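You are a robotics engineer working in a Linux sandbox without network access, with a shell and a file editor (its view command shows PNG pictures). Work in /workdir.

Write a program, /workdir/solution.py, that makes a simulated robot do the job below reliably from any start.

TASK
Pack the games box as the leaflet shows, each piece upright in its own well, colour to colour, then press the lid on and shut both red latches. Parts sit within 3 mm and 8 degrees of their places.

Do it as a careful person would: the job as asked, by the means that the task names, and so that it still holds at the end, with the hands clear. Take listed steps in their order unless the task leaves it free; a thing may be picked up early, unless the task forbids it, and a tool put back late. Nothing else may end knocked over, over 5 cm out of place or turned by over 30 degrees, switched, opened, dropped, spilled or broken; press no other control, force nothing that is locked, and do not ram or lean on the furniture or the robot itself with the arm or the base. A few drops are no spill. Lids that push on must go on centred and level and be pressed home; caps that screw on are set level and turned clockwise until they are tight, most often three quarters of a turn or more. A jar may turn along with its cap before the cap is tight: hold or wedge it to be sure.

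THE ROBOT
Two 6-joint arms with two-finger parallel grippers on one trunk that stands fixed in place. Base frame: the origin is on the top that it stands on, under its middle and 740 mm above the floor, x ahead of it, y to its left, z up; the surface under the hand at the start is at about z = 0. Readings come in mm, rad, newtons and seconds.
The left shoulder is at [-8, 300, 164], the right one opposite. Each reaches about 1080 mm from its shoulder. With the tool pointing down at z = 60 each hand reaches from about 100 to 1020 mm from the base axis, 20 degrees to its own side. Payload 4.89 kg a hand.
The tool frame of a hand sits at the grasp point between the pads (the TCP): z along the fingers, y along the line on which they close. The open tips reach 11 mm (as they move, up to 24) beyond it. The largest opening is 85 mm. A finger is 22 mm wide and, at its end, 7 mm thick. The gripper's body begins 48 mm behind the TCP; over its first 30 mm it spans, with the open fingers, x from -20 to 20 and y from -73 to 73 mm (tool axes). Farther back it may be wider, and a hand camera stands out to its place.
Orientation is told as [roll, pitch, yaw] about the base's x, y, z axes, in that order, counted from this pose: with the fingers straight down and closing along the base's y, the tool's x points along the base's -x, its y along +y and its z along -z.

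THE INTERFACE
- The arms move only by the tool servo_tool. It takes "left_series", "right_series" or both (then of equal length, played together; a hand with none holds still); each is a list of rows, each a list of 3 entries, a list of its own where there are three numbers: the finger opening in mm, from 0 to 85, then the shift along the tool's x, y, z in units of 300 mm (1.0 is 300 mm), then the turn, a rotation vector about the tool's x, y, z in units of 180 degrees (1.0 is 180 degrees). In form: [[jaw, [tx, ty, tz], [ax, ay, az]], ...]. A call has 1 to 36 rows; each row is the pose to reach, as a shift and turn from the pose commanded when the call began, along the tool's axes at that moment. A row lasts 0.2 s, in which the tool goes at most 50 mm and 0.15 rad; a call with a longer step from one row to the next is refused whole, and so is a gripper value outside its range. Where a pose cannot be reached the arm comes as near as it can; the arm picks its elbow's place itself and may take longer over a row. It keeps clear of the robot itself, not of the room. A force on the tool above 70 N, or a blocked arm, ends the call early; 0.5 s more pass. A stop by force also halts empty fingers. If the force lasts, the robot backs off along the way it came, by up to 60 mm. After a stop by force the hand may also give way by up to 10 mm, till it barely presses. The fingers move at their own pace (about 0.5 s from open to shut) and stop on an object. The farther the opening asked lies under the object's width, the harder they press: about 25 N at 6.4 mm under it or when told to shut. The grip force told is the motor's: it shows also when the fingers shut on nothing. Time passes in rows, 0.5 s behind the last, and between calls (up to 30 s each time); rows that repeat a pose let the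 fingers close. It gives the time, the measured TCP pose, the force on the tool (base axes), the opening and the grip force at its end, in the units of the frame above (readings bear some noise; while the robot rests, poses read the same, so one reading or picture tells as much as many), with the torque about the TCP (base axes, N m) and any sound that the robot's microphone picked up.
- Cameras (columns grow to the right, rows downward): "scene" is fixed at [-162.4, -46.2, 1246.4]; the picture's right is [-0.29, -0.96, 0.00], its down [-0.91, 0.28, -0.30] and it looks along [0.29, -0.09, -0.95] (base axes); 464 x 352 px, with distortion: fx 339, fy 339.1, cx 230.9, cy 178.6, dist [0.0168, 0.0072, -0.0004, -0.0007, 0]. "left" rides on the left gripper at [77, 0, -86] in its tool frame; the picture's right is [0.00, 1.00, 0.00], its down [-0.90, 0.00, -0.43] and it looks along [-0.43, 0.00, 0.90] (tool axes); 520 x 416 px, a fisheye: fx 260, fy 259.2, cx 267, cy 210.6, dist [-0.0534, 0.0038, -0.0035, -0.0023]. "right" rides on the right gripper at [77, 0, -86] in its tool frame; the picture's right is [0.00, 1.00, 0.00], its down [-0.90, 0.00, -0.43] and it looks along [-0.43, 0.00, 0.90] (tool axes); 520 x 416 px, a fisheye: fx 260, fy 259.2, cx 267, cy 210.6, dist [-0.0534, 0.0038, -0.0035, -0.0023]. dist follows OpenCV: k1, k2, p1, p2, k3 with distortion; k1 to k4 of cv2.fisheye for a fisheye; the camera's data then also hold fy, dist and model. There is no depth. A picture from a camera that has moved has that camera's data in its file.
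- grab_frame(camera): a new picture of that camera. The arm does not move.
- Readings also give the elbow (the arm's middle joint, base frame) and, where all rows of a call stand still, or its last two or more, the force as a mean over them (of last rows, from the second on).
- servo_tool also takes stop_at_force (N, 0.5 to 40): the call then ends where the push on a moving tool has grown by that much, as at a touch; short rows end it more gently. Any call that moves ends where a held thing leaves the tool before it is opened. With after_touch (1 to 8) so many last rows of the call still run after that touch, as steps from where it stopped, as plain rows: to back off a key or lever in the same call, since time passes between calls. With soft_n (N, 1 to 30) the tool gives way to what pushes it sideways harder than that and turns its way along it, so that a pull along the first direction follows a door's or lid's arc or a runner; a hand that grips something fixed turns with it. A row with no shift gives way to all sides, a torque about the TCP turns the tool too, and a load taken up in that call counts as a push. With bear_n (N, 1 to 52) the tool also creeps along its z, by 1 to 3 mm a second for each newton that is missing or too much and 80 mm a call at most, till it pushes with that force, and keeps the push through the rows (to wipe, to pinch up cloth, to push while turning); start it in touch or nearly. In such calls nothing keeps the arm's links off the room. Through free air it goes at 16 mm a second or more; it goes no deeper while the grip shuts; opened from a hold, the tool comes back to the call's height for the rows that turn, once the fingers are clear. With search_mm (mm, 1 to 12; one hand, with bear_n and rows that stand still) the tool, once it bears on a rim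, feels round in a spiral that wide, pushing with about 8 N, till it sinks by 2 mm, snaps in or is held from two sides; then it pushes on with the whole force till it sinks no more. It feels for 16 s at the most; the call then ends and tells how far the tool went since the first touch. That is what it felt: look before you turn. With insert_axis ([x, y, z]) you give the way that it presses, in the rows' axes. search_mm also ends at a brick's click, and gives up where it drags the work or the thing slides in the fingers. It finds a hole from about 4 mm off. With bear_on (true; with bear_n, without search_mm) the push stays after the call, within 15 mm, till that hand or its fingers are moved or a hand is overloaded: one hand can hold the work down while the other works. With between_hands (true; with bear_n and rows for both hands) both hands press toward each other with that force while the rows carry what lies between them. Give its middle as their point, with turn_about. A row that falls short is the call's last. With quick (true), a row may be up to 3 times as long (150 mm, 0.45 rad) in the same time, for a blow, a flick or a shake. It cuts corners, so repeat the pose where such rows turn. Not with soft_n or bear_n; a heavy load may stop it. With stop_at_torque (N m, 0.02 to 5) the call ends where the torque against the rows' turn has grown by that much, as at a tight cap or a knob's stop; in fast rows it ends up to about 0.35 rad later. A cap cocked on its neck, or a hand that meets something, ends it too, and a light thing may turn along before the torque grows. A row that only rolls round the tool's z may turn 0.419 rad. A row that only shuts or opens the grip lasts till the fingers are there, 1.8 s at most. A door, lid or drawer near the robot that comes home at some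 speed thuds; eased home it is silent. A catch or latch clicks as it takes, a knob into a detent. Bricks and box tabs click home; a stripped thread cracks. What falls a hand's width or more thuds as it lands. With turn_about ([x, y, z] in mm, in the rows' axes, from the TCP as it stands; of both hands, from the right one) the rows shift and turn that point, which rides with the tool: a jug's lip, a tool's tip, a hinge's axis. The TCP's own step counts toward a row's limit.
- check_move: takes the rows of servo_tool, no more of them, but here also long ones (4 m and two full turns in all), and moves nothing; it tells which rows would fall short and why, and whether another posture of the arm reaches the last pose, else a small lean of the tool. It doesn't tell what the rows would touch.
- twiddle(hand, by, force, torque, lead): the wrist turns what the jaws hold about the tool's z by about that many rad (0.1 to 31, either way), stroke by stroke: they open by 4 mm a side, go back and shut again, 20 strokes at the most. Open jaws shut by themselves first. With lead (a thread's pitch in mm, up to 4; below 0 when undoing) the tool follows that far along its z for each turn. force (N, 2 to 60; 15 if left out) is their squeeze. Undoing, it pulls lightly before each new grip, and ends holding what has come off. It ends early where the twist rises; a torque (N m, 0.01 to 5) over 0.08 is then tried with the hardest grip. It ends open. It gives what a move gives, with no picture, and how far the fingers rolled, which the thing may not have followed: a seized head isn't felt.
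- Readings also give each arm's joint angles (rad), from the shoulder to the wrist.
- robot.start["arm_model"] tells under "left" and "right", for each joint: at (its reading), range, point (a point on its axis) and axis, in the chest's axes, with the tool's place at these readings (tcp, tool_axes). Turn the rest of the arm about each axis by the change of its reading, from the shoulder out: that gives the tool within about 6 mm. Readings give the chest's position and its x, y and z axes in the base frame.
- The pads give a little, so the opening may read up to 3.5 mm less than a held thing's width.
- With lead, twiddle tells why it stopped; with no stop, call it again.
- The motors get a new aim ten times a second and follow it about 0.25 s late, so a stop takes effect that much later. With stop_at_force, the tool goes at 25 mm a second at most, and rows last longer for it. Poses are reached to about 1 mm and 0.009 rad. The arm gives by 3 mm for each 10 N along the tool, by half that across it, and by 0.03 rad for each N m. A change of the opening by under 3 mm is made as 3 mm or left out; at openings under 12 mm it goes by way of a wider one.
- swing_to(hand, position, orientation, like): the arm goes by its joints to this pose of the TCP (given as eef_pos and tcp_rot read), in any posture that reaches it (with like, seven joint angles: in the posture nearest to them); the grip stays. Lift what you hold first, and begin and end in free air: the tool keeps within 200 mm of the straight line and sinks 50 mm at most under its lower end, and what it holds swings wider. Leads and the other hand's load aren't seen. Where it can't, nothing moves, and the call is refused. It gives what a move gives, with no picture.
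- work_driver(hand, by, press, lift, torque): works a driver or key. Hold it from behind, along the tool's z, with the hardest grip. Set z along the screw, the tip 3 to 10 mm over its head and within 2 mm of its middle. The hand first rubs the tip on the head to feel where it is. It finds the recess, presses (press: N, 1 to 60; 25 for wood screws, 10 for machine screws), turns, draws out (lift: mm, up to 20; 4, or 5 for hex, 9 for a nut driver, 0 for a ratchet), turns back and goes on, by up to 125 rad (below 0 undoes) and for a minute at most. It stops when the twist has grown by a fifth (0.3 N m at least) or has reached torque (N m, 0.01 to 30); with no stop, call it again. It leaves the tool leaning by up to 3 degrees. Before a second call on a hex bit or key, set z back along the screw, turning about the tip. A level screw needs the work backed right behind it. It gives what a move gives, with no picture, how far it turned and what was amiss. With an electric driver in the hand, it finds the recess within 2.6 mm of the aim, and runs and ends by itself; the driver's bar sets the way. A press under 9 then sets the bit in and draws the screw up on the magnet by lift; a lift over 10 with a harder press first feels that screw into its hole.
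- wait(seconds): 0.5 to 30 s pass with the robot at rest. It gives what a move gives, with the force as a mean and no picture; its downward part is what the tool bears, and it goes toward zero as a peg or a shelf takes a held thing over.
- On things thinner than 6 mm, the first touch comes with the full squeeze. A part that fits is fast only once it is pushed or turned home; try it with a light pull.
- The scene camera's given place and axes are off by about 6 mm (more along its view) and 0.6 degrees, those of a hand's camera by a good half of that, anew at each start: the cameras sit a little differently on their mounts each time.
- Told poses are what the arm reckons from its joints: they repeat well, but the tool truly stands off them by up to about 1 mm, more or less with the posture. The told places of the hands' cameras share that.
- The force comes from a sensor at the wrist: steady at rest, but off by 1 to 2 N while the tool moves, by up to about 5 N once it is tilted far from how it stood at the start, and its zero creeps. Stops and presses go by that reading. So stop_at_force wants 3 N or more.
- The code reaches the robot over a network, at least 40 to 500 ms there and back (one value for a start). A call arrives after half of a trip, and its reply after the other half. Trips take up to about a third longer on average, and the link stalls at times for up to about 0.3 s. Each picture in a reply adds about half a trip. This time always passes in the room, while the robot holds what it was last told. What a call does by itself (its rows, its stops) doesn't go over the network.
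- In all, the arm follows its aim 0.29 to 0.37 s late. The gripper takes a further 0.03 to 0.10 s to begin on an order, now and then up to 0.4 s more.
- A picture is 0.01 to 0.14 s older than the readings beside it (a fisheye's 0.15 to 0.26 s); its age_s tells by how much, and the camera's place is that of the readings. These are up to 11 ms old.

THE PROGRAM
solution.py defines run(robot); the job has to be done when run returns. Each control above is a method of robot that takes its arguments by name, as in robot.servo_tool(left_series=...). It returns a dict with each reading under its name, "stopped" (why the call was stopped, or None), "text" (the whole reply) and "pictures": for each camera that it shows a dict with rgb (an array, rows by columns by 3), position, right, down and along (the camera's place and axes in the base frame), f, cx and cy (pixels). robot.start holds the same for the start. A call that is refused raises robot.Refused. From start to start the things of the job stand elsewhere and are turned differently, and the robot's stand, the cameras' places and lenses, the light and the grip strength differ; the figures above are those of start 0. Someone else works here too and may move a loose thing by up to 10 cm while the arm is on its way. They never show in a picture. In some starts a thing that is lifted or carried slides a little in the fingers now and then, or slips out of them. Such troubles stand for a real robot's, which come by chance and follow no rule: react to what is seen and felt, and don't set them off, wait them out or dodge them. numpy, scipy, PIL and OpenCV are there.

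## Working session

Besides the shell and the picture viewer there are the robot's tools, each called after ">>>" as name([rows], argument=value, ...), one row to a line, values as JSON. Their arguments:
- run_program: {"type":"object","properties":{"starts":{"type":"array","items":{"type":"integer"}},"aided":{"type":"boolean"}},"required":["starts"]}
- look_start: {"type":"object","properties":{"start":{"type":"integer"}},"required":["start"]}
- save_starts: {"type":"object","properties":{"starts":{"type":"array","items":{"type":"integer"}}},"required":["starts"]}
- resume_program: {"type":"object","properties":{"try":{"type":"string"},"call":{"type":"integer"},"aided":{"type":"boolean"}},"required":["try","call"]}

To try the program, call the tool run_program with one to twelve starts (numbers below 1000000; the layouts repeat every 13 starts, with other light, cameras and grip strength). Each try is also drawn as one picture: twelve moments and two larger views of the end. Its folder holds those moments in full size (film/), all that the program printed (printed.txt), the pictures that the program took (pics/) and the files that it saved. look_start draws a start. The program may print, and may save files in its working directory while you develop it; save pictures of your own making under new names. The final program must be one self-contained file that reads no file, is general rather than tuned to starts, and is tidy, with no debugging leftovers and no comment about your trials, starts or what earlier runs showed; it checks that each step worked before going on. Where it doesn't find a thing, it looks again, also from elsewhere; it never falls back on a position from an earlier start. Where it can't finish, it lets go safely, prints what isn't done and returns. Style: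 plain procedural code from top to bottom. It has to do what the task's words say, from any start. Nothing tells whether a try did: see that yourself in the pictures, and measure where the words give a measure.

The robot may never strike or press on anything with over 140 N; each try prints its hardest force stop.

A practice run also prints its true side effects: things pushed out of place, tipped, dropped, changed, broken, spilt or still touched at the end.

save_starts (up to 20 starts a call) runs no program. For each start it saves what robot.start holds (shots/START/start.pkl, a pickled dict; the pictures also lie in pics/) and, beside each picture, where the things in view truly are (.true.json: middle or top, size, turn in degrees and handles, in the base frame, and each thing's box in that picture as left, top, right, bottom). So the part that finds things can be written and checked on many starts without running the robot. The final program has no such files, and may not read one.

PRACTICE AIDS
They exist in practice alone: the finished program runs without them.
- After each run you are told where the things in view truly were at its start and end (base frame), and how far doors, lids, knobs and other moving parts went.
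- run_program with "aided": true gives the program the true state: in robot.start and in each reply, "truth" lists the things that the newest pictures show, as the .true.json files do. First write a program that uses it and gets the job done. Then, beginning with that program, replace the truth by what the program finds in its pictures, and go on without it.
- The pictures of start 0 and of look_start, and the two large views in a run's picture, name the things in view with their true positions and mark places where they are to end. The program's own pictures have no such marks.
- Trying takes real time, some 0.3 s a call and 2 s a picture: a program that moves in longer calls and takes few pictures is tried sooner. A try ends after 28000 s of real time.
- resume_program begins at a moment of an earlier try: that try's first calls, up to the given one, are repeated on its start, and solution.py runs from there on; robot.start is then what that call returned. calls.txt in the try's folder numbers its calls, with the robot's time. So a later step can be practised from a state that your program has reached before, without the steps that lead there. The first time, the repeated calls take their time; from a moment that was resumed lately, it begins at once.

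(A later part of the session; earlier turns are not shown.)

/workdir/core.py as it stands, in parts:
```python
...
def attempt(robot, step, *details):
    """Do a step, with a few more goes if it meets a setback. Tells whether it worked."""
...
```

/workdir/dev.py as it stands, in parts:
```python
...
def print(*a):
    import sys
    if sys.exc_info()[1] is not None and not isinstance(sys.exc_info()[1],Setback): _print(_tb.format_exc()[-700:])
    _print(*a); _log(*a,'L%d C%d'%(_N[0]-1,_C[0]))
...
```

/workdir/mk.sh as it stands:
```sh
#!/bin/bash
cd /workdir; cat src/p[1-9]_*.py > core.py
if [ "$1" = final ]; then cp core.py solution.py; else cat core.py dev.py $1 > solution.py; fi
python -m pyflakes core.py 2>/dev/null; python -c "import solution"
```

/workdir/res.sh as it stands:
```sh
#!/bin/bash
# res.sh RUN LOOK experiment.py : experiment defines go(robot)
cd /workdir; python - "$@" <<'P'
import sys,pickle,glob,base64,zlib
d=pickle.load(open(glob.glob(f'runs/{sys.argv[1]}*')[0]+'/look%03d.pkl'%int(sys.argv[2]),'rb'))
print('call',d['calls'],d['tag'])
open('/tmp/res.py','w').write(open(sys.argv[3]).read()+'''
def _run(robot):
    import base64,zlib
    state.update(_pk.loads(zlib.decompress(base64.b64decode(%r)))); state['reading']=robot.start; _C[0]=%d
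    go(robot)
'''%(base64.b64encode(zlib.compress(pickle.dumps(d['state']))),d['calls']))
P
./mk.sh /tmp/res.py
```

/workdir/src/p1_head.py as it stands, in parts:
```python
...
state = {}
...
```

>>> resume_program(try="040_start29", call=407, aided=true)

```text
start 29: the program ran to its end; ended at 709 s after 10 calls; force stops 0; side effects: none; picture: runs/041_start29/film.png
truly, at the start (base frame, mm): games box middle [251.0, 45.0, 29.0], turned -92.0 degrees; wooden insert middle [517.0, -343.0, 19.0], turned -164.0 degrees; pawn middle [141.0, -142.0, 20.0], turned 140.0 degrees; pawn middle [202.0, -305.0, 20.0], turned 121.0 degrees; pawn middle [397.0, -71.0, 20.0], turned 19.0 degrees; pawn middle [-11.0, -267.0, 20.0], turned -51.0 degrees; die middle [365.0, -145.0, 11.0], turned -154.0 degrees; counter tub middle [28.0, -109.0, 17.0], turned 3.0 degrees; die middle [264.0, -389.0, 11.0], turned 4.0 degrees; counter tub middle [33.0, -182.0, 17.0], turned -155.0 degrees; sand timer middle [242.0, -195.0, 21.0], turned -179.0 degrees; card pack middle [204.0, -400.0, 21.0], turned -84.0 degrees; dice shaker middle [292.0, -209.0, 20.0], turned 100.0 degrees; games box lid middle [298.0, 349.0, 10.0], turned 180.0 degrees; games box leaflet middle [571.0, 98.0, 133.0], turned -90.0 degrees; cedar block middle [385.0, -820.0, 9.0], turned 98.0 degrees
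truly, at the end (base frame, mm): games box middle [251.0, 45.0, 29.0], turned -92.0 degrees; wooden insert middle [250.0, 45.0, 23.0], turned -92.0 degrees; pawn middle [141.0, -142.0, 20.0], turned 140.0 degrees; pawn middle [202.0, -305.0, 20.0], turned 121.0 degrees; pawn middle [359.0, -34.0, 9.0], turned 24.0 degrees; pawn middle [200.0, -19.0, 28.0], turned -4.0 degrees; die middle [254.0, 127.0, 19.0], turned 177.0 degrees; counter tub middle [252.0, 90.0, 25.0], turned 31.0 degrees; die middle [247.0, -37.0, 19.0], turned -2.0 degrees; counter tub middle [248.0, 0.0, 25.0], turned -158.0 degrees; sand timer middle [242.0, -195.0, 21.0], turned -179.0 degrees; card pack middle [204.0, -400.0, 21.0], turned -84.0 degrees; dice shaker middle [292.0, -209.0, 20.0], turned 100.0 degrees; games box lid middle [298.0, 349.0, 10.0], turned 180.0 degrees; games box right latch middle [245.0, -107.0, 32.0], turned to 118.2 degrees (shut 0.0, open 120.0); games box leaflet middle [571.0, 98.0, 133.0], turned -90.0 degrees
truly, parts that move: games box right latch turns from 0 (shut) to 120 (open) degrees: 118 at the start, 118 to 118.2 on the way, 118.2 at the end; games box left latch turns from 0 (shut) to 120 (open) degrees: 118 at the start, 118 to 118.2 on the way, 118.2 at the end
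~~^^^^^^^^^^^^^^^^^^^^^^^^^^^^^^^
  File "solution.py", line 1848, in travel
    if _rng[0] is None: _rng[0]=np.random.default_rng(int(robot.start['pictures']['scene']['rgb'].sum())+_SEED)
                                                          ~~~~~~~~~~~~~~~~~~~~~~~^^^^^^^^^
KeyError: 'scene'

Setback: 'scene'
line 1871, in examine
    _ex(robot,name); truly(name)
    ~~~^^^^^^^^^^^^
  File "solution.py", line 1821, in g
    r=f(*a,**k); s=fmt(r,*a,**k)
  File "solution.py", line 1113, in examine
    search(robot, name)
    ~~~~~~^^^^^^^^^^^^^
  File "solution.py", line 1821, in g
    r=f(*a,**k); s=fmt(r,*a,**k)
  File "solution.py", line 1094, in search
    travel(robot, hand, pose, opening=70)
    ~~~~~~^^^^^^^^^^^^^^^^^^^^^^^^^^^^^^^
  File "solution.py", line 1848, in travel
    if _rng[0] is None: _rng[0]=np.random.default_rng(int(robot.start['pictures']['scene']['rgb'].sum())+_SEED)
                                                          ~~~~~~~~~~~~~~~~~~~~~~~^^^^^^^^^
KeyError: 'scene'

Setback: 'scene'
line 1871, in examine
    _ex(robot,name); truly(name)
    ~~~^^^^^^^^^^^^
  File "solution.py", line 1821, in g
    r=f(*a,**k); s=fmt(r,*a,**k)
  File "solution.py", line 1113, in examine
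    search(robot, name)
    ~~~~~~^^^^^^^^^^^^^
  File "solution.py", line 1821, in g
    r=f(*a,**k); s=fmt(r,*a,**k)
  File "solution.py", line 1094, in search
    travel(robot, hand, pose, opening=70)
    ~~~~~~^^^^^^^^^^^^^^^^^^^^^^^^^^^^^^^
  File "solution.py", line 1848, in travel
    if _rng[0] is None: _rng[0]=np.random.default_rng(int(robot.start['pictures']['scene']['rgb'].sum())+_SEED)
                                                          ~~~~~~~~~~~~~~~~~~~~~~~^^^^^^^^^
KeyError: 'scene'

Setback: 'scene'
line 1871, in examine
    _ex(robot,name); truly(name)
    ~~~^^^^^^^^^^^^
  File "solution.py", line 1821, in g
    r=f(*a,**k); s=fmt(r,*a,**k)
  File "solution.py", line 1113, in examine
    search(robot, name)
    ~~~~~~^^^^^^^^^^^^^
  File "solution.py", line 1821, in g
    r=f(*a,**k); s=fmt(r,*a,**k)
  File "solution.py", line 1094, in search
    travel(robot, hand, pose, opening=70)
    ~~~~~~^^^^^^^^^^^^^^^^^^^^^^^^^^^^^^^
  File "solution.py", line 1848, in travel
    if _rng[0] is None: _rng[0]=np.random.default_rng(int(robot.start['pictures']['scene']['rgb'].sum())+_SEED)
                                                          ~~~~~~~~~~~~~~~~~~~~~~~^^^^^^^^^
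KeyError: 'scene'

Setback: 'scene'
False
cpu 0 looks 0 calls 417
```

```bash
cd /workdir && sed -i "s/int(robot.start\['pictures'\]\['scene'\]\['rgb'\].sum())/int(abs(robot.start['left_eef_pos'][0])*1000+sum(p['rgb'].sum() for p in robot.start['pictures'].values()))/" inj.py && sed -i 's/_tb.format_exc()\[-700:\]/_tb.format_exc()[-350:]/' dev.py && cat > e30.py <<'E'
def go(robot):
    state['daring']=0
    for n in _NAMES:
        print(n,attempt(robot,pack_piece,n))
E
(cat inj.py | sed 's/_P=0.55/_P=0/'; cat e30.py; echo "_NAMES=['green pawn']") > /tmp/x.py; ./res.sh 040_start29 56 /tmp/x.py
```

```text
call 407 examine<g
```

>>> resume_program(try="040_start29", call=407, aided=true)

```text
start 29: the program ran to its end; ended at 1246 s after 339 calls; force stops 0; side effects: none; picture: runs/042_start29/film.png
truly, at the start (base frame, mm): games box middle [251.0, 45.0, 29.0], turned -92.0 degrees; wooden insert middle [517.0, -343.0, 19.0], turned -164.0 degrees; pawn middle [141.0, -142.0, 20.0], turned 140.0 degrees; pawn middle [202.0, -305.0, 20.0], turned 121.0 degrees; pawn middle [397.0, -71.0, 20.0], turned 19.0 degrees; pawn middle [-11.0, -267.0, 20.0], turned -51.0 degrees; die middle [365.0, -145.0, 11.0], turned -154.0 degrees; counter tub middle [28.0, -109.0, 17.0], turned 3.0 degrees; die middle [264.0, -389.0, 11.0], turned 4.0 degrees; counter tub middle [33.0, -182.0, 17.0], turned -155.0 degrees; sand timer middle [242.0, -195.0, 21.0], turned -179.0 degrees; card pack middle [204.0, -400.0, 21.0], turned -84.0 degrees; dice shaker middle [292.0, -209.0, 20.0], turned 100.0 degrees; games box lid middle [298.0, 349.0, 10.0], turned 180.0 degrees; games box leaflet middle [571.0, 98.0, 133.0], turned -90.0 degrees;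 cedar block middle [385.0, -820.0, 9.0], turned 98.0 degrees
truly, at the end (base frame, mm): games box middle [251.0, 45.0, 29.0], turned -92.0 degrees; wooden insert middle [250.0, 45.0, 23.0], turned -92.0 degrees; pawn middle [141.0, -142.0, 20.0], turned 140.0 degrees; pawn middle [202.0, -305.0, 20.0], turned 121.0 degrees; pawn middle [202.0, 25.0, 28.0], turned 134.0 degrees; pawn middle [200.0, -19.0, 28.0], turned -4.0 degrees; die middle [254.0, 127.0, 19.0], turned 177.0 degrees; counter tub middle [252.0, 90.0, 25.0], turned 31.0 degrees; die middle [247.0, -37.0, 19.0], turned -2.0 degrees; counter tub middle [248.0, 0.0, 25.0], turned -158.0 degrees; sand timer middle [242.0, -195.0, 21.0], turned -179.0 degrees; card pack middle [204.0, -400.0, 21.0], turned -84.0 degrees; dice shaker middle [292.0, -209.0, 20.0], turned 100.0 degrees; games box lid middle [298.0, 349.0, 10.0], turned 180.0 degrees; games box right latch middle [245.0, -107.0, 32.0], turned to 118.2 degrees (shut 0.0, open 120.0); games box left latch middle [257.0, 198.0, 32.0], turned to 118.2 degrees (shut 0.0, open 120.0)
truly, parts that move: games box right latch turns from 0 (shut) to 120 (open) degrees: 118.2 at the start, 118.2 to 118.2 on the way, 118.2 at the end; games box left latch turns from 0 (shut) to 120 (open) degrees: 118.2 at the start, 118.2 to 118.2 on the way, 118.2 at the end
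Setback: the green pawn does not stay on its foot
green pawn True
cpu 58 looks 55 calls 746
```

```bash
cd /workdir && cat $(ls -d runs/* | tail -1)/log.txt | cut -c1-170; (cat inj.py | sed 's/_P=0.55/_P=0/'; cat e30.py; echo "_NAMES=['yellow pawn','green pawn']") > /tmp/x.py; ./res.sh 040_start32 59 /tmp/x.py
```

```text
  698 search green pawn (367.9,-52.2,10.0,76.0) L0
  728 examine green pawn [359.5 -34.2   9.3] tilt 96 L4 C429
  728       TRUE [359.0, -34.0, 9.0] tilt 96 yaw 24.0 err [ 0.5 -0.2  0.3]
  728 in_the_way green pawn: None
  743 push_free green pawn C436
  747 search green pawn (366.1,-61.9,10.0,63.4) L5
  777 examine green pawn [357.9 -43.2   8.9] tilt 95 L9 C458
  777       TRUE [358.0, -43.0, 9.0] tilt 96 yaw 23.0 err [-0.1 -0.2 -0.1]
  777 in_the_way green pawn: None
  797 push_free green pawn C467
  801 search green pawn (364.7,-68.6,10.0,123.7) L10
  824 examine green pawn [356.9 -49.8   9.2] tilt 96 L14 C487
  824       TRUE [357.0, -50.0, 9.0] tilt 96 yaw 21.0 err [-0.1  0.2  0.2]
  824 in_the_way green pawn: None
  844 push_free green pawn C496
  848 search green pawn (363.5,-75.4,10.0,123.7) L15
  872 examine green pawn [356.2 -55.9   9.1] tilt 96 L19 C516
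  872       TRUE [356.0, -56.0, 9.0] tilt 96 yaw 19.0 err [0.2 0.1 0.1]
  872 in_the_way green pawn: None
  892 push_free green pawn C525
  896 search green pawn (361.2,-87.2,10.0,116.6) L20
  921 examine green pawn [354.4 -67.6   9. ] tilt 96 L24 C545
  921       TRUE [354.0, -67.0, 9.0] tilt 96 yaw 18.0 err [ 0.4 -0.6  0. ]
  921 in_the_way green pawn: None
  941 push_free green pawn C554
  945 search green pawn (359.7,-98.5,10.0,45.0) L25
  971 examine green pawn [353.4 -79.    9.2] tilt 96 L29 C574
  971       TRUE [353.0, -79.0, 9.0] tilt 96 yaw 18.0 err [0.4 0.  0.2]
  971 in_the_way green pawn: None
  993 push_free green pawn C583
  993 Setback: the green pawn does not stay on its foot L29 C583
 1001 search green pawn (376.2,-55.9,10.0,144.0) L30
 1024 examine green pawn [364.2 -39.6   8.9] tilt 95 L34 C605
 1024       TRUE [364.0, -39.0, 9.0] tilt 96 yaw 35.0 err [ 0.2 -0.6 -0.1]
 1024 in_the_way green pawn: None
 1046 push_free green pawn C614
 1050 search green pawn (403.4,-21.6,10.0,150.8) L35
 1073 examine green pawn [385.2 -12.8   9.1] tilt 95 L39 C634
 1073       TRUE [385.0, -13.0, 9.0] tilt 96 yaw -122.0 err [0.2 0.2 0.1]
 1089 take green pawn right [375.1  -7.3  28.7 154.2 -12.2   0.4] w14.5 dx34.9 L40 C644
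 1091    set_down green pawn tilt 90 [ 444.8 -248.4   30.5  -60.   -17.2    0. ]
 1106 lower -0.7 at [ 444.8 -248.4   30.5  -60.   -17.2    0. ] miss [ 0.3 -0.2] L40
 1113 search green pawn (430.2,-223.0,10.0,-135.0) L41
 1137 examine green pawn [ 440.1 -240.1    9. ] tilt 96 L45 C675
 1137       TRUE [440.0, -240.0, 9.0] tilt 96 yaw 23.0 err [ 0.1 -0.1 -0. ]
 1156 take green pawn right [ 449.2 -256.5   28.7  118.9  -29.9   -0. ] w14.5 dx-25.1 L46 C687
 1157    set_down green pawn tilt 0 [ 429.3 -221.5   37.2  120.    65.6    0. ]
 1172 lower 0.3 at [ 429.3 -221.5   37.2  120.    65.6    0. ] miss [-0.1  0.1] L46
 1180 search green pawn (439.7,-239.3,0.0,0.0) L47
 1210 examine green pawn [ 439.7 -239.5   20.5] tilt 0 L51 C722
 1210       TRUE [440.0, -240.0, 20.0] tilt 0 yaw 74.0 err [-0.3  0.5  0.5]
 1226 take green pawn right [ 439.7 -239.5   39.5  132.8   -0.    -0.2] w14.0 dx-0.1 L52 C731
 1241 lower -0.6 at [ 203.    24.7   47.5 -167.4    0.     0. ] miss [-0.1  0.3] L53
 1245 green pawn True L54 C746
 1245 cpu 58 looks 55 calls 746 L54 C746
call 427 examine<g
```

>>> resume_program(try="040_start32", call=427, aided=true)

```text
start 32: the program ran to its end; ended at 1232 s after 278 calls; force stops 0; side effects: none; picture: runs/043_start32/film.png
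truly, at the start (base frame, mm): games box middle [303.0, 182.0, 29.0], turned -180.0 degrees; wooden insert middle [535.0, -229.0, 19.0], turned 142.0 degrees; pawn middle [284.0, -120.0, 20.0], turned -81.0 degrees; pawn middle [55.0, -105.0, 20.0], turned 114.0 degrees; pawn middle [141.0, -142.0, 20.0], turned 30.0 degrees; pawn middle [207.0, 3.0, 20.0], turned -179.0 degrees; die middle [365.0, -219.0, 11.0], turned -48.0 degrees; counter tub middle [86.0, 21.0, 17.0], turned 97.0 degrees; die middle [180.0, -253.0, 11.0], turned 141.0 degrees; counter tub middle [66.0, -197.0, 17.0], turned -39.0 degrees; sand timer middle [382.0, 4.0, 21.0], turned 35.0 degrees; card pack middle [208.0, -115.0, 21.0], turned 108.0 degrees; dice shaker middle [292.0, -14.0, 20.0], turned -59.0 degrees; games box lid middle [281.0, 408.0, 10.0], turned -179.0 degrees; games box leaflet middle [549.0, 158.0, 133.0], turned -91.0 degrees; games box left latch middle [456.0, 182.0, 33.0], turned to 117.8 degrees (shut 0.0, open 120.0)
truly, at the end (base frame, mm): games box middle [303.0, 182.0, 29.0], turned -180.0 degrees; wooden insert middle [304.0, 181.0, 23.0], turned -180.0 degrees; pawn middle [284.0, -120.0, 20.0], turned -81.0 degrees; pawn middle [326.0, 228.0, 28.0], turned 142.0 degrees; pawn middle [282.0, 228.0, 28.0], turned 121.0 degrees; pawn middle [238.0, 228.0, 28.0], turned -62.0 degrees; die middle [221.0, 181.0, 19.0], turned 90.0 degrees; counter tub middle [349.0, 181.0, 25.0], turned -52.0 degrees; die middle [386.0, 181.0, 19.0], turned 90.0 degrees; counter tub middle [258.0, 181.0, 25.0], turned -8.0 degrees; sand timer middle [382.0, 4.0, 21.0], turned 35.0 degrees; card pack middle [208.0, -115.0, 21.0], turned 108.0 degrees; dice shaker middle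 [292.0, -14.0, 20.0], turned -59.0 degrees; games box lid middle [281.0, 408.0, 10.0], turned -179.0 degrees; games box right latch middle [151.0, 181.0, 32.0], turned to 118.6 degrees (shut 0.0, open 120.0); games box left latch middle [456.0, 182.0, 32.0], turned to 118.2 degrees (shut 0.0, open 120.0)
truly, parts that move: games box left latch turns from 0 (shut) to 120 (open) degrees: 117.8 at the start, 117.8 to 118.2 on the way, 118.2 at the end; games box right latch turns from 0 (shut) to 120 (open) degrees: 118.1 at the start, 118.1 to 118.6 on the way, 118.6 at the end
yellow pawn True
green pawn True
cpu 161 looks 40 calls 705
```

```bash
cd /workdir && cat $(ls -d runs/* | tail -1)/log.txt | cut -c1-170; (cat inj.py | sed 's/_P=0.55/_P=0/'; cat e30.py; echo "_NAMES=['first die']") > /tmp/x.py; ./res.sh 040_start36 19 /tmp/x.py
```

```text
  718 search yellow pawn (302.9,232.9,28.0,-116.6) L0
  751 examine yellow pawn [296.7 213.6  26.9] tilt 96 L4 C449
  751       TRUE [297.0, 213.0, 26.0] tilt 96 yaw 159.0 err [-0.3  0.6  0.9]
  751 in_the_way yellow pawn: green pawn
  799 take green pawn right [278.  229.4  47.3 165.4  -0.    0. ] w13.9 dx3.1 L5 C462
  800    set_down green pawn tilt 0 [ 419.2 -183.    39.3 -105.     0.     0. ]
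  818 lower 0.2 at [ 419.2 -183.    39.3 -105.     0.     0. ] miss [-0.6  0. ] L5
  827 search yellow pawn (309.7,230.7,28.0,-116.6) L6
  854 examine yellow pawn [301.8 211.8  26.9] tilt 96 L10 C494
  854       TRUE [302.0, 211.0, 26.0] tilt 96 yaw 159.0 err [-0.2  0.8  0.9]
  914 take yellow pawn left [ 299.4  205.7   45.5 -112.9    0.1   -0. ] w14.5 dx26.9 L11 C508
  916    set_down yellow pawn tilt 90 [ 177.8 -263.8   29.3 -120.    -6.4   -0. ]
  929 lower 0.4 at [ 177.8 -263.8   29.3 -120.    -6.4   -0. ] miss [ 0.3 -0.1] L11
  939 search yellow pawn (189.7,-243.8,10.0,-120.3) L12
  968 examine yellow pawn [ 179.2 -261.4    9.7] tilt 96 L16 C541
  968       TRUE [180.0, -262.0, 9.0] tilt 96 yaw 151.0 err [-0.8  0.6  0.7]
  991 take yellow pawn left [ 172.4 -273.3   27.4 -120.4    0.1   -0.3] w14.5 dx34.1 L17 C551
  992    set_down yellow pawn tilt 90 [ 254.1 -250.3   29.1 -120.    -5.8    0. ]
 1000 lower 0.7 at [ 254.1 -250.3   29.1 -120.    -5.8    0. ] miss [ 0.1 -0.1] L17
 1007 search yellow pawn (269.5,-223.6,10.0,-108.4) L18
 1033 examine yellow pawn [ 259.5 -242.     9.7] tilt 96 L22 C580
 1033       TRUE [260.0, -242.0, 9.0] tilt 96 yaw 152.0 err [-0.5  0.   0.7]
 1053 take yellow pawn left [ 250.3 -258.5   30.1   60.7  -30.    -0.1] w14.5 dx-25.0 L23 C591
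 1054    set_down yellow pawn tilt 0 [ 199.3 -248.9   37.2   30.    66.    -0. ]
 1068 lower 0.4 at [ 199.3 -248.9   37.2   30.    66.    -0. ] miss [ 0.2 -0.1] L23
 1076 search yellow pawn (179.5,-260.3,0.0,-5.8) L24
 1106 examine yellow pawn [ 179.2 -260.1   20.5] tilt 0 L28 C625
 1106       TRUE [180.0, -260.0, 20.0] tilt 0 yaw 110.0 err [-0.8 -0.1  0.5]
 1123 take yellow pawn left [ 178.9 -260.1   40.    13.    -0.     0.1] w13.9 dx-0.3 L29 C634
 1138 lower 7.8 at [325.2 228.6  48.   45.    0.    0. ] miss [0.5 0.6] L30
 1145 yellow pawn True L31 C651
 1152 search green pawn (419.4,-179.9,0.0,12.0) L32
 1183 examine green pawn [ 419.4 -179.8   20.5] tilt 0 L36 C673
 1183       TRUE [420.0, -180.0, 20.0] tilt 0 yaw 107.0 err [-0.6  0.2  0.5]
 1208 take green pawn left [ 419.3 -179.4   40.3   91.3    0.3    0.1] w13.9 dx0.2 L37 C686
 1227 lower -0.3 at [281.4 228.8  48.3 104.9   0.    0. ] miss [-0.7 -0.1] L38
 1232 green pawn True L39 C705
 1232 cpu 161 looks 40 calls 705 L39 C705
call 113 examine<g
```

>>> resume_program(try="040_start36", call=113, aided=true)

```text
start 36: the program ran to its end; ended at 2169 s after 984 calls; force stops 0; side effects: none; picture: runs/044_start36/film.png
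truly, at the start (base frame, mm): games box middle [286.0, 16.0, 29.0], turned -88.0 degrees; wooden insert middle [461.0, -321.0, 19.0], turned -81.0 degrees; pawn middle [58.0, -69.0, 20.0], turned -123.0 degrees; pawn middle [100.0, -163.0, 20.0], turned -161.0 degrees; pawn middle [263.0, -244.0, 20.0], turned 28.0 degrees; pawn middle [203.0, -372.0, 20.0], turned -153.0 degrees; die middle [155.0, -16.0, 11.0], turned -73.0 degrees; counter tub middle [283.0, -333.0, 17.0], turned 100.0 degrees; die middle [432.0, -90.0, 11.0], turned -160.0 degrees; counter tub middle [426.0, -22.0, 17.0], turned -64.0 degrees; sand timer middle [14.0, -233.0, 21.0], turned 80.0 degrees; card pack middle [232.0, -175.0, 21.0], turned 84.0 degrees; dice shaker middle [312.0, -207.0, 20.0], turned 79.0 degrees; games box lid middle [311.0, 322.0, 10.0], turned -176.0 degrees; games box leaflet middle [585.0, 89.0, 133.0], turned -90.0 degrees; tennis ball middle [324.0, -511.0, 38.0], turned 85.0 degrees
truly, at the end (base frame, mm): games box middle [308.0, 14.0, 29.0], turned -78.0 degrees; wooden insert middle [309.0, 15.0, 23.0], turned -77.0 degrees; pawn middle [58.0, -69.0, 20.0], turned -123.0 degrees; pawn middle [100.0, -163.0, 20.0], turned -161.0 degrees; pawn middle [263.0, -244.0, 20.0], turned 28.0 degrees; pawn middle [203.0, -372.0, 20.0], turned -153.0 degrees; counter tub middle [283.0, -333.0, 17.0], turned 100.0 degrees; die middle [326.0, -66.0, 26.0], turned 11.0 degrees; counter tub middle [426.0, -22.0, 17.0], turned -64.0 degrees; sand timer middle [14.0, -233.0, 21.0], turned 80.0 degrees; card pack middle [232.0, -175.0, 21.0], turned 84.0 degrees; dice shaker middle [312.0, -207.0, 20.0], turned 79.0 degrees; games box lid middle [311.0, 322.0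, 10.0], turned -176.0 degrees; games box right latch middle [341.0, -135.0, 32.0], turned to 119.2 degrees (shut 0.0, open 120.0); games box left latch middle [276.0, 163.0, 32.0], turned to 119.2 degrees (shut 0.0, open 120.0); games box leaflet middle [585.0, 89.0, 133.0], turned -90.0 degrees
truly, parts that move: games box left latch turns from 0 (shut) to 120 (open) degrees: 118 at the start, 118 to 119.2 on the way, 119.2 at the end; games box right latch turns from 0 (shut) to 120 (open) degrees: 118 at the start, 118 to 119.2 on the way, 119.2 at the end
Setback: the first die does not stay on its foot
Setback: the first die does not stay on its foot
Setback: the first die does not stay on its foot
Setback: the first die does not stay on its foot
Setback: the first die does not stay on its foot
Setback: the first die does not stay on its foot
first die False
cpu 364 looks 180 calls 1097
```

```bash
cd /workdir && cat $(ls -d runs/* | tail -1)/log.txt | cut -c1-170
```

```text
  219 search first die (283.3,-78.9,29.0,159.8) L0
  252 examine first die [285.2 -67.2  25.7] tilt 51 L4 C135
  252       TRUE [285.0, -66.0, 26.0] tilt 51 yaw 2.0 err [ 0.2 -1.2 -0.3]
  252 in_the_way first die: None
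  276 push_free first die C142
  280 search first die (325.4,-75.2,29.0,164.6) L5
  310 examine first die [331.3 -64.1  25.9] tilt 56 L9 C164
  310       TRUE [331.0, -63.0, 26.0] tilt 55 yaw 13.0 err [ 0.3 -1.1 -0.1]
  310 in_the_way first die: None
  328 push_free first die C169
  333 search first die (318.7,-73.1,19.0,137.7) L10
  364 examine first die [331.1 -64.1  26. ] tilt 55 L14 C191
  364       TRUE [331.0, -63.0, 26.0] tilt 55 yaw 13.0 err [ 0.1 -1.1 -0. ]
  364 in_the_way first die: None
  382 push_free first die C196
  386 search first die (319.6,-57.9,29.0,49.7) L15
  418 examine first die [331.1 -64.2  26.1] tilt 55 L19 C218
  418       TRUE [330.0, -63.0, 26.0] tilt 55 yaw 13.0 err [ 1.1 -1.2  0.1]
  418 in_the_way first die: None
  434 push_free first die C223
  439 search first die (319.2,-73.8,19.0,141.3) L20
  471 examine first die [330.9 -64.3  25.9] tilt 55 L24 C245
  471       TRUE [330.0, -63.0, 26.0] tilt 55 yaw 13.0 err [ 0.9 -1.3 -0.1]
  471 in_the_way first die: None
  488 push_free first die C250
  492 search first die (319.5,-73.8,19.0,140.4) L25
  524 examine first die [330.8 -64.2  26. ] tilt 55 L29 C272
  524       TRUE [330.0, -63.0, 26.0] tilt 55 yaw 13.0 err [ 0.8 -1.2 -0. ]
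  524 in_the_way first die: None
  541 push_free first die C277
  541 Setback: the first die does not stay on its foot L29 C277
  549 search first die (319.5,-58.3,29.0,50.0) L30
  581 examine first die [330.7 -64.3  26. ] tilt 55 L34 C301
  581       TRUE [330.0, -63.0, 26.0] tilt 55 yaw 12.0 err [ 0.7 -1.3  0. ]
  581 in_the_way first die: None
  599 push_free first die C306
  603 search first die (318.5,-58.5,29.0,52.5) L35
  635 examine first die [330.6 -64.3  25.9] tilt 55 L39 C328
  635       TRUE [330.0, -63.0, 26.0] tilt 55 yaw 12.0 err [ 0.6 -1.3 -0.1]
  635 in_the_way first die: None
  651 push_free first die C333
  656 search first die (318.9,-73.5,19.0,138.5) L40
  687 examine first die [330.4 -64.3  26.2] tilt 55 L44 C355
  687       TRUE [330.0, -63.0, 26.0] tilt 55 yaw 12.0 err [ 0.4 -1.3  0.2]
  687 in_the_way first die: None
  704 push_free first die C360
  709 search first die (317.8,-57.7,19.0,46.8) L45
  741 examine first die [330.4 -64.4  26.1] tilt 55 L49 C382
  741       TRUE [330.0, -63.0, 26.0] tilt 55 yaw 12.0 err [ 0.4 -1.4  0.1]
  741 in_the_way first die: None
  758 push_free first die C387
  763 search first die (317.7,-60.1,29.0,61.8) L50
  794 examine first die [330.2 -64.5  26.1] tilt 55 L54 C409
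  794       TRUE [330.0, -64.0, 26.0] tilt 55 yaw 12.0 err [ 0.2 -0.5  0.1]
  794 in_the_way first die: None
  812 push_free first die C414
  817 search first die (317.5,-57.5,19.0,45.8) L55
  849 examine first die [330.1 -64.6  26. ] tilt 55 L59 C436
  849       TRUE [329.0, -64.0, 26.0] tilt 55 yaw 12.0 err [ 1.1 -0.6  0. ]
  849 in_the_way first die: None
  867 push_free first die C441
  867 Setback: the first die does not stay on its foot L59 C441
  875 search first die (318.1,-73.8,19.0,139.3) L60
  907 examine first die [329.9 -64.6  26.2] tilt 55 L64 C465
  907       TRUE [329.0, -64.0, 26.0] tilt 55 yaw 12.0 err [ 0.9 -0.6  0.2]
  907 in_the_way first die: None
  925 push_free first die C470
  930 search first die (317.6,-59.3,29.0,55.2) L65
  962 examine first die [329.8 -64.6  26. ] tilt 56 L69 C492
  962       TRUE [329.0, -64.0, 26.0] tilt 55 yaw 12.0 err [ 0.8 -0.6 -0. ]
  962 in_the_way first die: None
  979 push_free first die C497
  984 search first die (317.8,-59.1,29.0,50.5) L70
 1015 examine first die [329.3 -65.1  25.9] tilt 55 L74 C519
 1015       TRUE [329.0, -64.0, 26.0] tilt 55 yaw 12.0 err [ 0.3 -1.1 -0.1]
 1015 in_the_way first die: None
 1032 push_free first die C524
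 1037 search first die (317.9,-74.7,19.0,141.0) L75
 1069 examine first die [329.3 -65.1  26. ] tilt 55 L79 C546
 1069       TRUE [329.0, -64.0, 26.0] tilt 55 yaw 12.0 err [ 0.3 -1.1  0. ]
 1069 in_the_way first die: None
 1086 push_free first die C551
 1091 search first die (316.3,-59.3,19.0,51.4) L80
 1123 examine first die [329.1 -65.1  26.3] tilt 55 L84 C573
 1123       TRUE [329.0, -64.0, 26.0] tilt 55 yaw 12.0 err [ 0.1 -1.1  0.3]
 1123 in_the_way first die: None
 1141 push_free first die C578
 1146 search first die (317.3,-74.7,19.0,140.4) L85
 1177 examine first die [329.  -65.3  26.1] tilt 55 L89 C600
 1177       TRUE [328.0, -64.0, 26.0] tilt 55 yaw 12.0 err [ 1.  -1.3  0.1]
 1177 in_the_way first die: None
 1195 push_free first die C605
 1195 Setback: the first die does not stay on its foot L89 C605
 1203 search first die (321.6,-63.5,29.0,70.1) L90
 1235 examine first die [328.7 -65.3  26. ] tilt 55 L94 C629
 1235       TRUE [328.0, -64.0, 26.0] tilt 55 yaw 12.0 err [ 0.7 -1.3  0. ]
 1235 in_the_way first die: None
 1253 push_free first die C634
 1258 search first die (316.4,-59.8,29.0,53.4) L95
 1290 examine first die [328.5 -65.5  25.9] tilt 55 L99 C656
 1290       TRUE [328.0, -64.0, 26.0] tilt 55 yaw 12.0 err [ 0.5 -1.5 -0.1]
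 1290 in_the_way first die: None
 1309 push_free first die C661
 1314 search first die (315.4,-59.5,19.0,50.6) L100
 1346 examine first die [328.5 -65.6  26. ] tilt 55 L104 C683
 1346       TRUE [328.0, -65.0, 26.0] tilt 55 yaw 12.0 err [ 0.5 -0.6 -0. ]
 1346 in_the_way first die: None
 1364 push_free first die C688
 1368 search first die (316.1,-60.7,29.0,56.9) L105
 1400 examine first die [328.4 -65.6  25.9] tilt 55 L109 C710
 1400       TRUE [328.0, -65.0, 26.0] tilt 55 yaw 12.0 err [ 0.4 -0.6 -0.1]
 1400 in_the_way first die: None
 1416 push_free first die C715
 1421 search first die (321.0,-76.2,29.0,154.8) L110
 1453 examine first die [328.4 -65.7  25.9] tilt 55 L114 C737
 1453       TRUE [328.0, -65.0, 26.0] tilt 55 yaw 12.0 err [ 0.4 -0.7 -0.1]
 1453 in_the_way first die: None
 1469 push_free first die C742
 1474 search first die (316.7,-60.1,29.0,51.8) L115
 1505 examine first die [328.1 -65.8  26. ] tilt 55 L119 C764
 1505       TRUE [328.0, -65.0, 26.0] tilt 55 yaw 12.0 err [ 0.1 -0.8  0. ]
 1505 in_the_way first die: None
 1522 push_free first die C769
 1522 Setback: the first die does not stay on its foot L119 C769
 1530 search first die (315.4,-59.2,19.0,47.1) L120
 1563 examine first die [328.  -65.7  26. ] tilt 55 L124 C793
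 1563       TRUE [328.0, -65.0, 26.0] tilt 55 yaw 12.0 err [-0.  -0.7  0. ]
 1563 in_the_way first die: None
 1580 push_free first die C798
 1584 search first die (316.0,-75.1,19.0,139.0) L125
 1616 examine first die [328.  -65.8  25.9] tilt 55 L129 C820
 1616       TRUE [327.0, -65.0, 26.0] tilt 55 yaw 12.0 err [ 1.  -0.8 -0.1]
 1616 in_the_way first die: None
 1634 push_free first die C825
 1639 search first die (316.5,-59.9,29.0,49.3) L130
 1670 examine first die [327.7 -65.9  26.1] tilt 55 L134 C847
 1670       TRUE [327.0, -65.0, 26.0] tilt 55 yaw 12.0 err [ 0.7 -0.9  0.1]
 1670 in_the_way first die: None
 1688 push_free first die C852
 1693 search first die (316.1,-75.2,19.0,138.9) L135
 1724 examine first die [327.6 -66.   26. ] tilt 55 L139 C874
 1724       TRUE [327.0, -65.0, 26.0] tilt 55 yaw 11.0 err [ 0.6 -1.  -0. ]
 1724 in_the_way first die: None
 1742 push_free first die C879
 1746 search first die (316.3,-59.9,29.0,49.1) L140
 1778 examine first die [327.5 -66.1  25.9] tilt 55 L144 C901
 1778       TRUE [327.0, -65.0, 26.0] tilt 55 yaw 11.0 err [ 0.5 -1.1 -0.1]
 1778 in_the_way first die: None
 1794 push_free first die C906
 1799 search first die (314.5,-59.9,19.0,49.0) L145
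 1830 examine first die [327.4 -66.3  26. ] tilt 55 L149 C928
 1830       TRUE [327.0, -65.0, 26.0] tilt 55 yaw 11.0 err [ 0.4 -1.3 -0. ]
 1830 in_the_way first die: None
 1849 push_free first die C933
 1849 Setback: the first die does not stay on its foot L149 C933
 1857 search first die (314.3,-60.2,19.0,50.2) L150
 1888 examine first die [327.2 -66.1  25.9] tilt 55 L154 C957
 1888       TRUE [327.0, -65.0, 26.0] tilt 55 yaw 11.0 err [ 0.2 -1.1 -0.1]
 1888 in_the_way first die: None
 1905 push_free first die C962
 1910 search first die (316.1,-59.7,29.0,46.8) L155
 1941 examine first die [327.1 -66.3  25.9] tilt 55 L159 C984
 1941       TRUE [327.0, -65.0, 26.0] tilt 55 yaw 11.0 err [ 0.1 -1.3 -0.1]
 1941 in_the_way first die: None
 1957 push_free first die C989
 1962 search first die (314.8,-75.0,19.0,136.5) L160
 1993 examine first die [327.  -66.3  25.9] tilt 55 L164 C1011
 1993       TRUE [326.0, -65.0, 26.0] tilt 55 yaw 11.0 err [ 1.  -1.3 -0.1]
 1993 in_the_way first die: None
 2009 push_free first die C1016
 2014 search first die (314.4,-59.7,19.0,47.6) L165
 2045 examine first die [326.9 -66.4  26. ] tilt 55 L169 C1038
 2045       TRUE [326.0, -65.0, 26.0] tilt 55 yaw 11.0 err [ 0.9 -1.4 -0. ]
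 2045 in_the_way first die: None
 2061 push_free first die C1043
 2066 search first die (315.4,-60.3,29.0,49.6) L170
 2098 examine first die [326.8 -66.5  25.9] tilt 55 L174 C1065
 2098       TRUE [326.0, -65.0, 26.0] tilt 55 yaw 11.0 err [ 0.8 -1.5 -0.1]
 2098 in_the_way first die: None
 2114 push_free first die C1070
 2119 search first die (315.3,-60.8,29.0,50.6) L175
 2151 examine first die [326.8 -66.5  25.8] tilt 55 L179 C1092
 2151       TRUE [326.0, -65.0, 26.0] tilt 55 yaw 11.0 err [ 0.8 -1.5 -0.2]
 2151 in_the_way first die: None
 2169 push_free first die C1097
 2169 Setback: the first die does not stay on its foot L179 C1097
 2169 first die False L179 C1097
 2169 cpu 364 looks 180 calls 1097 L179 C1097
```

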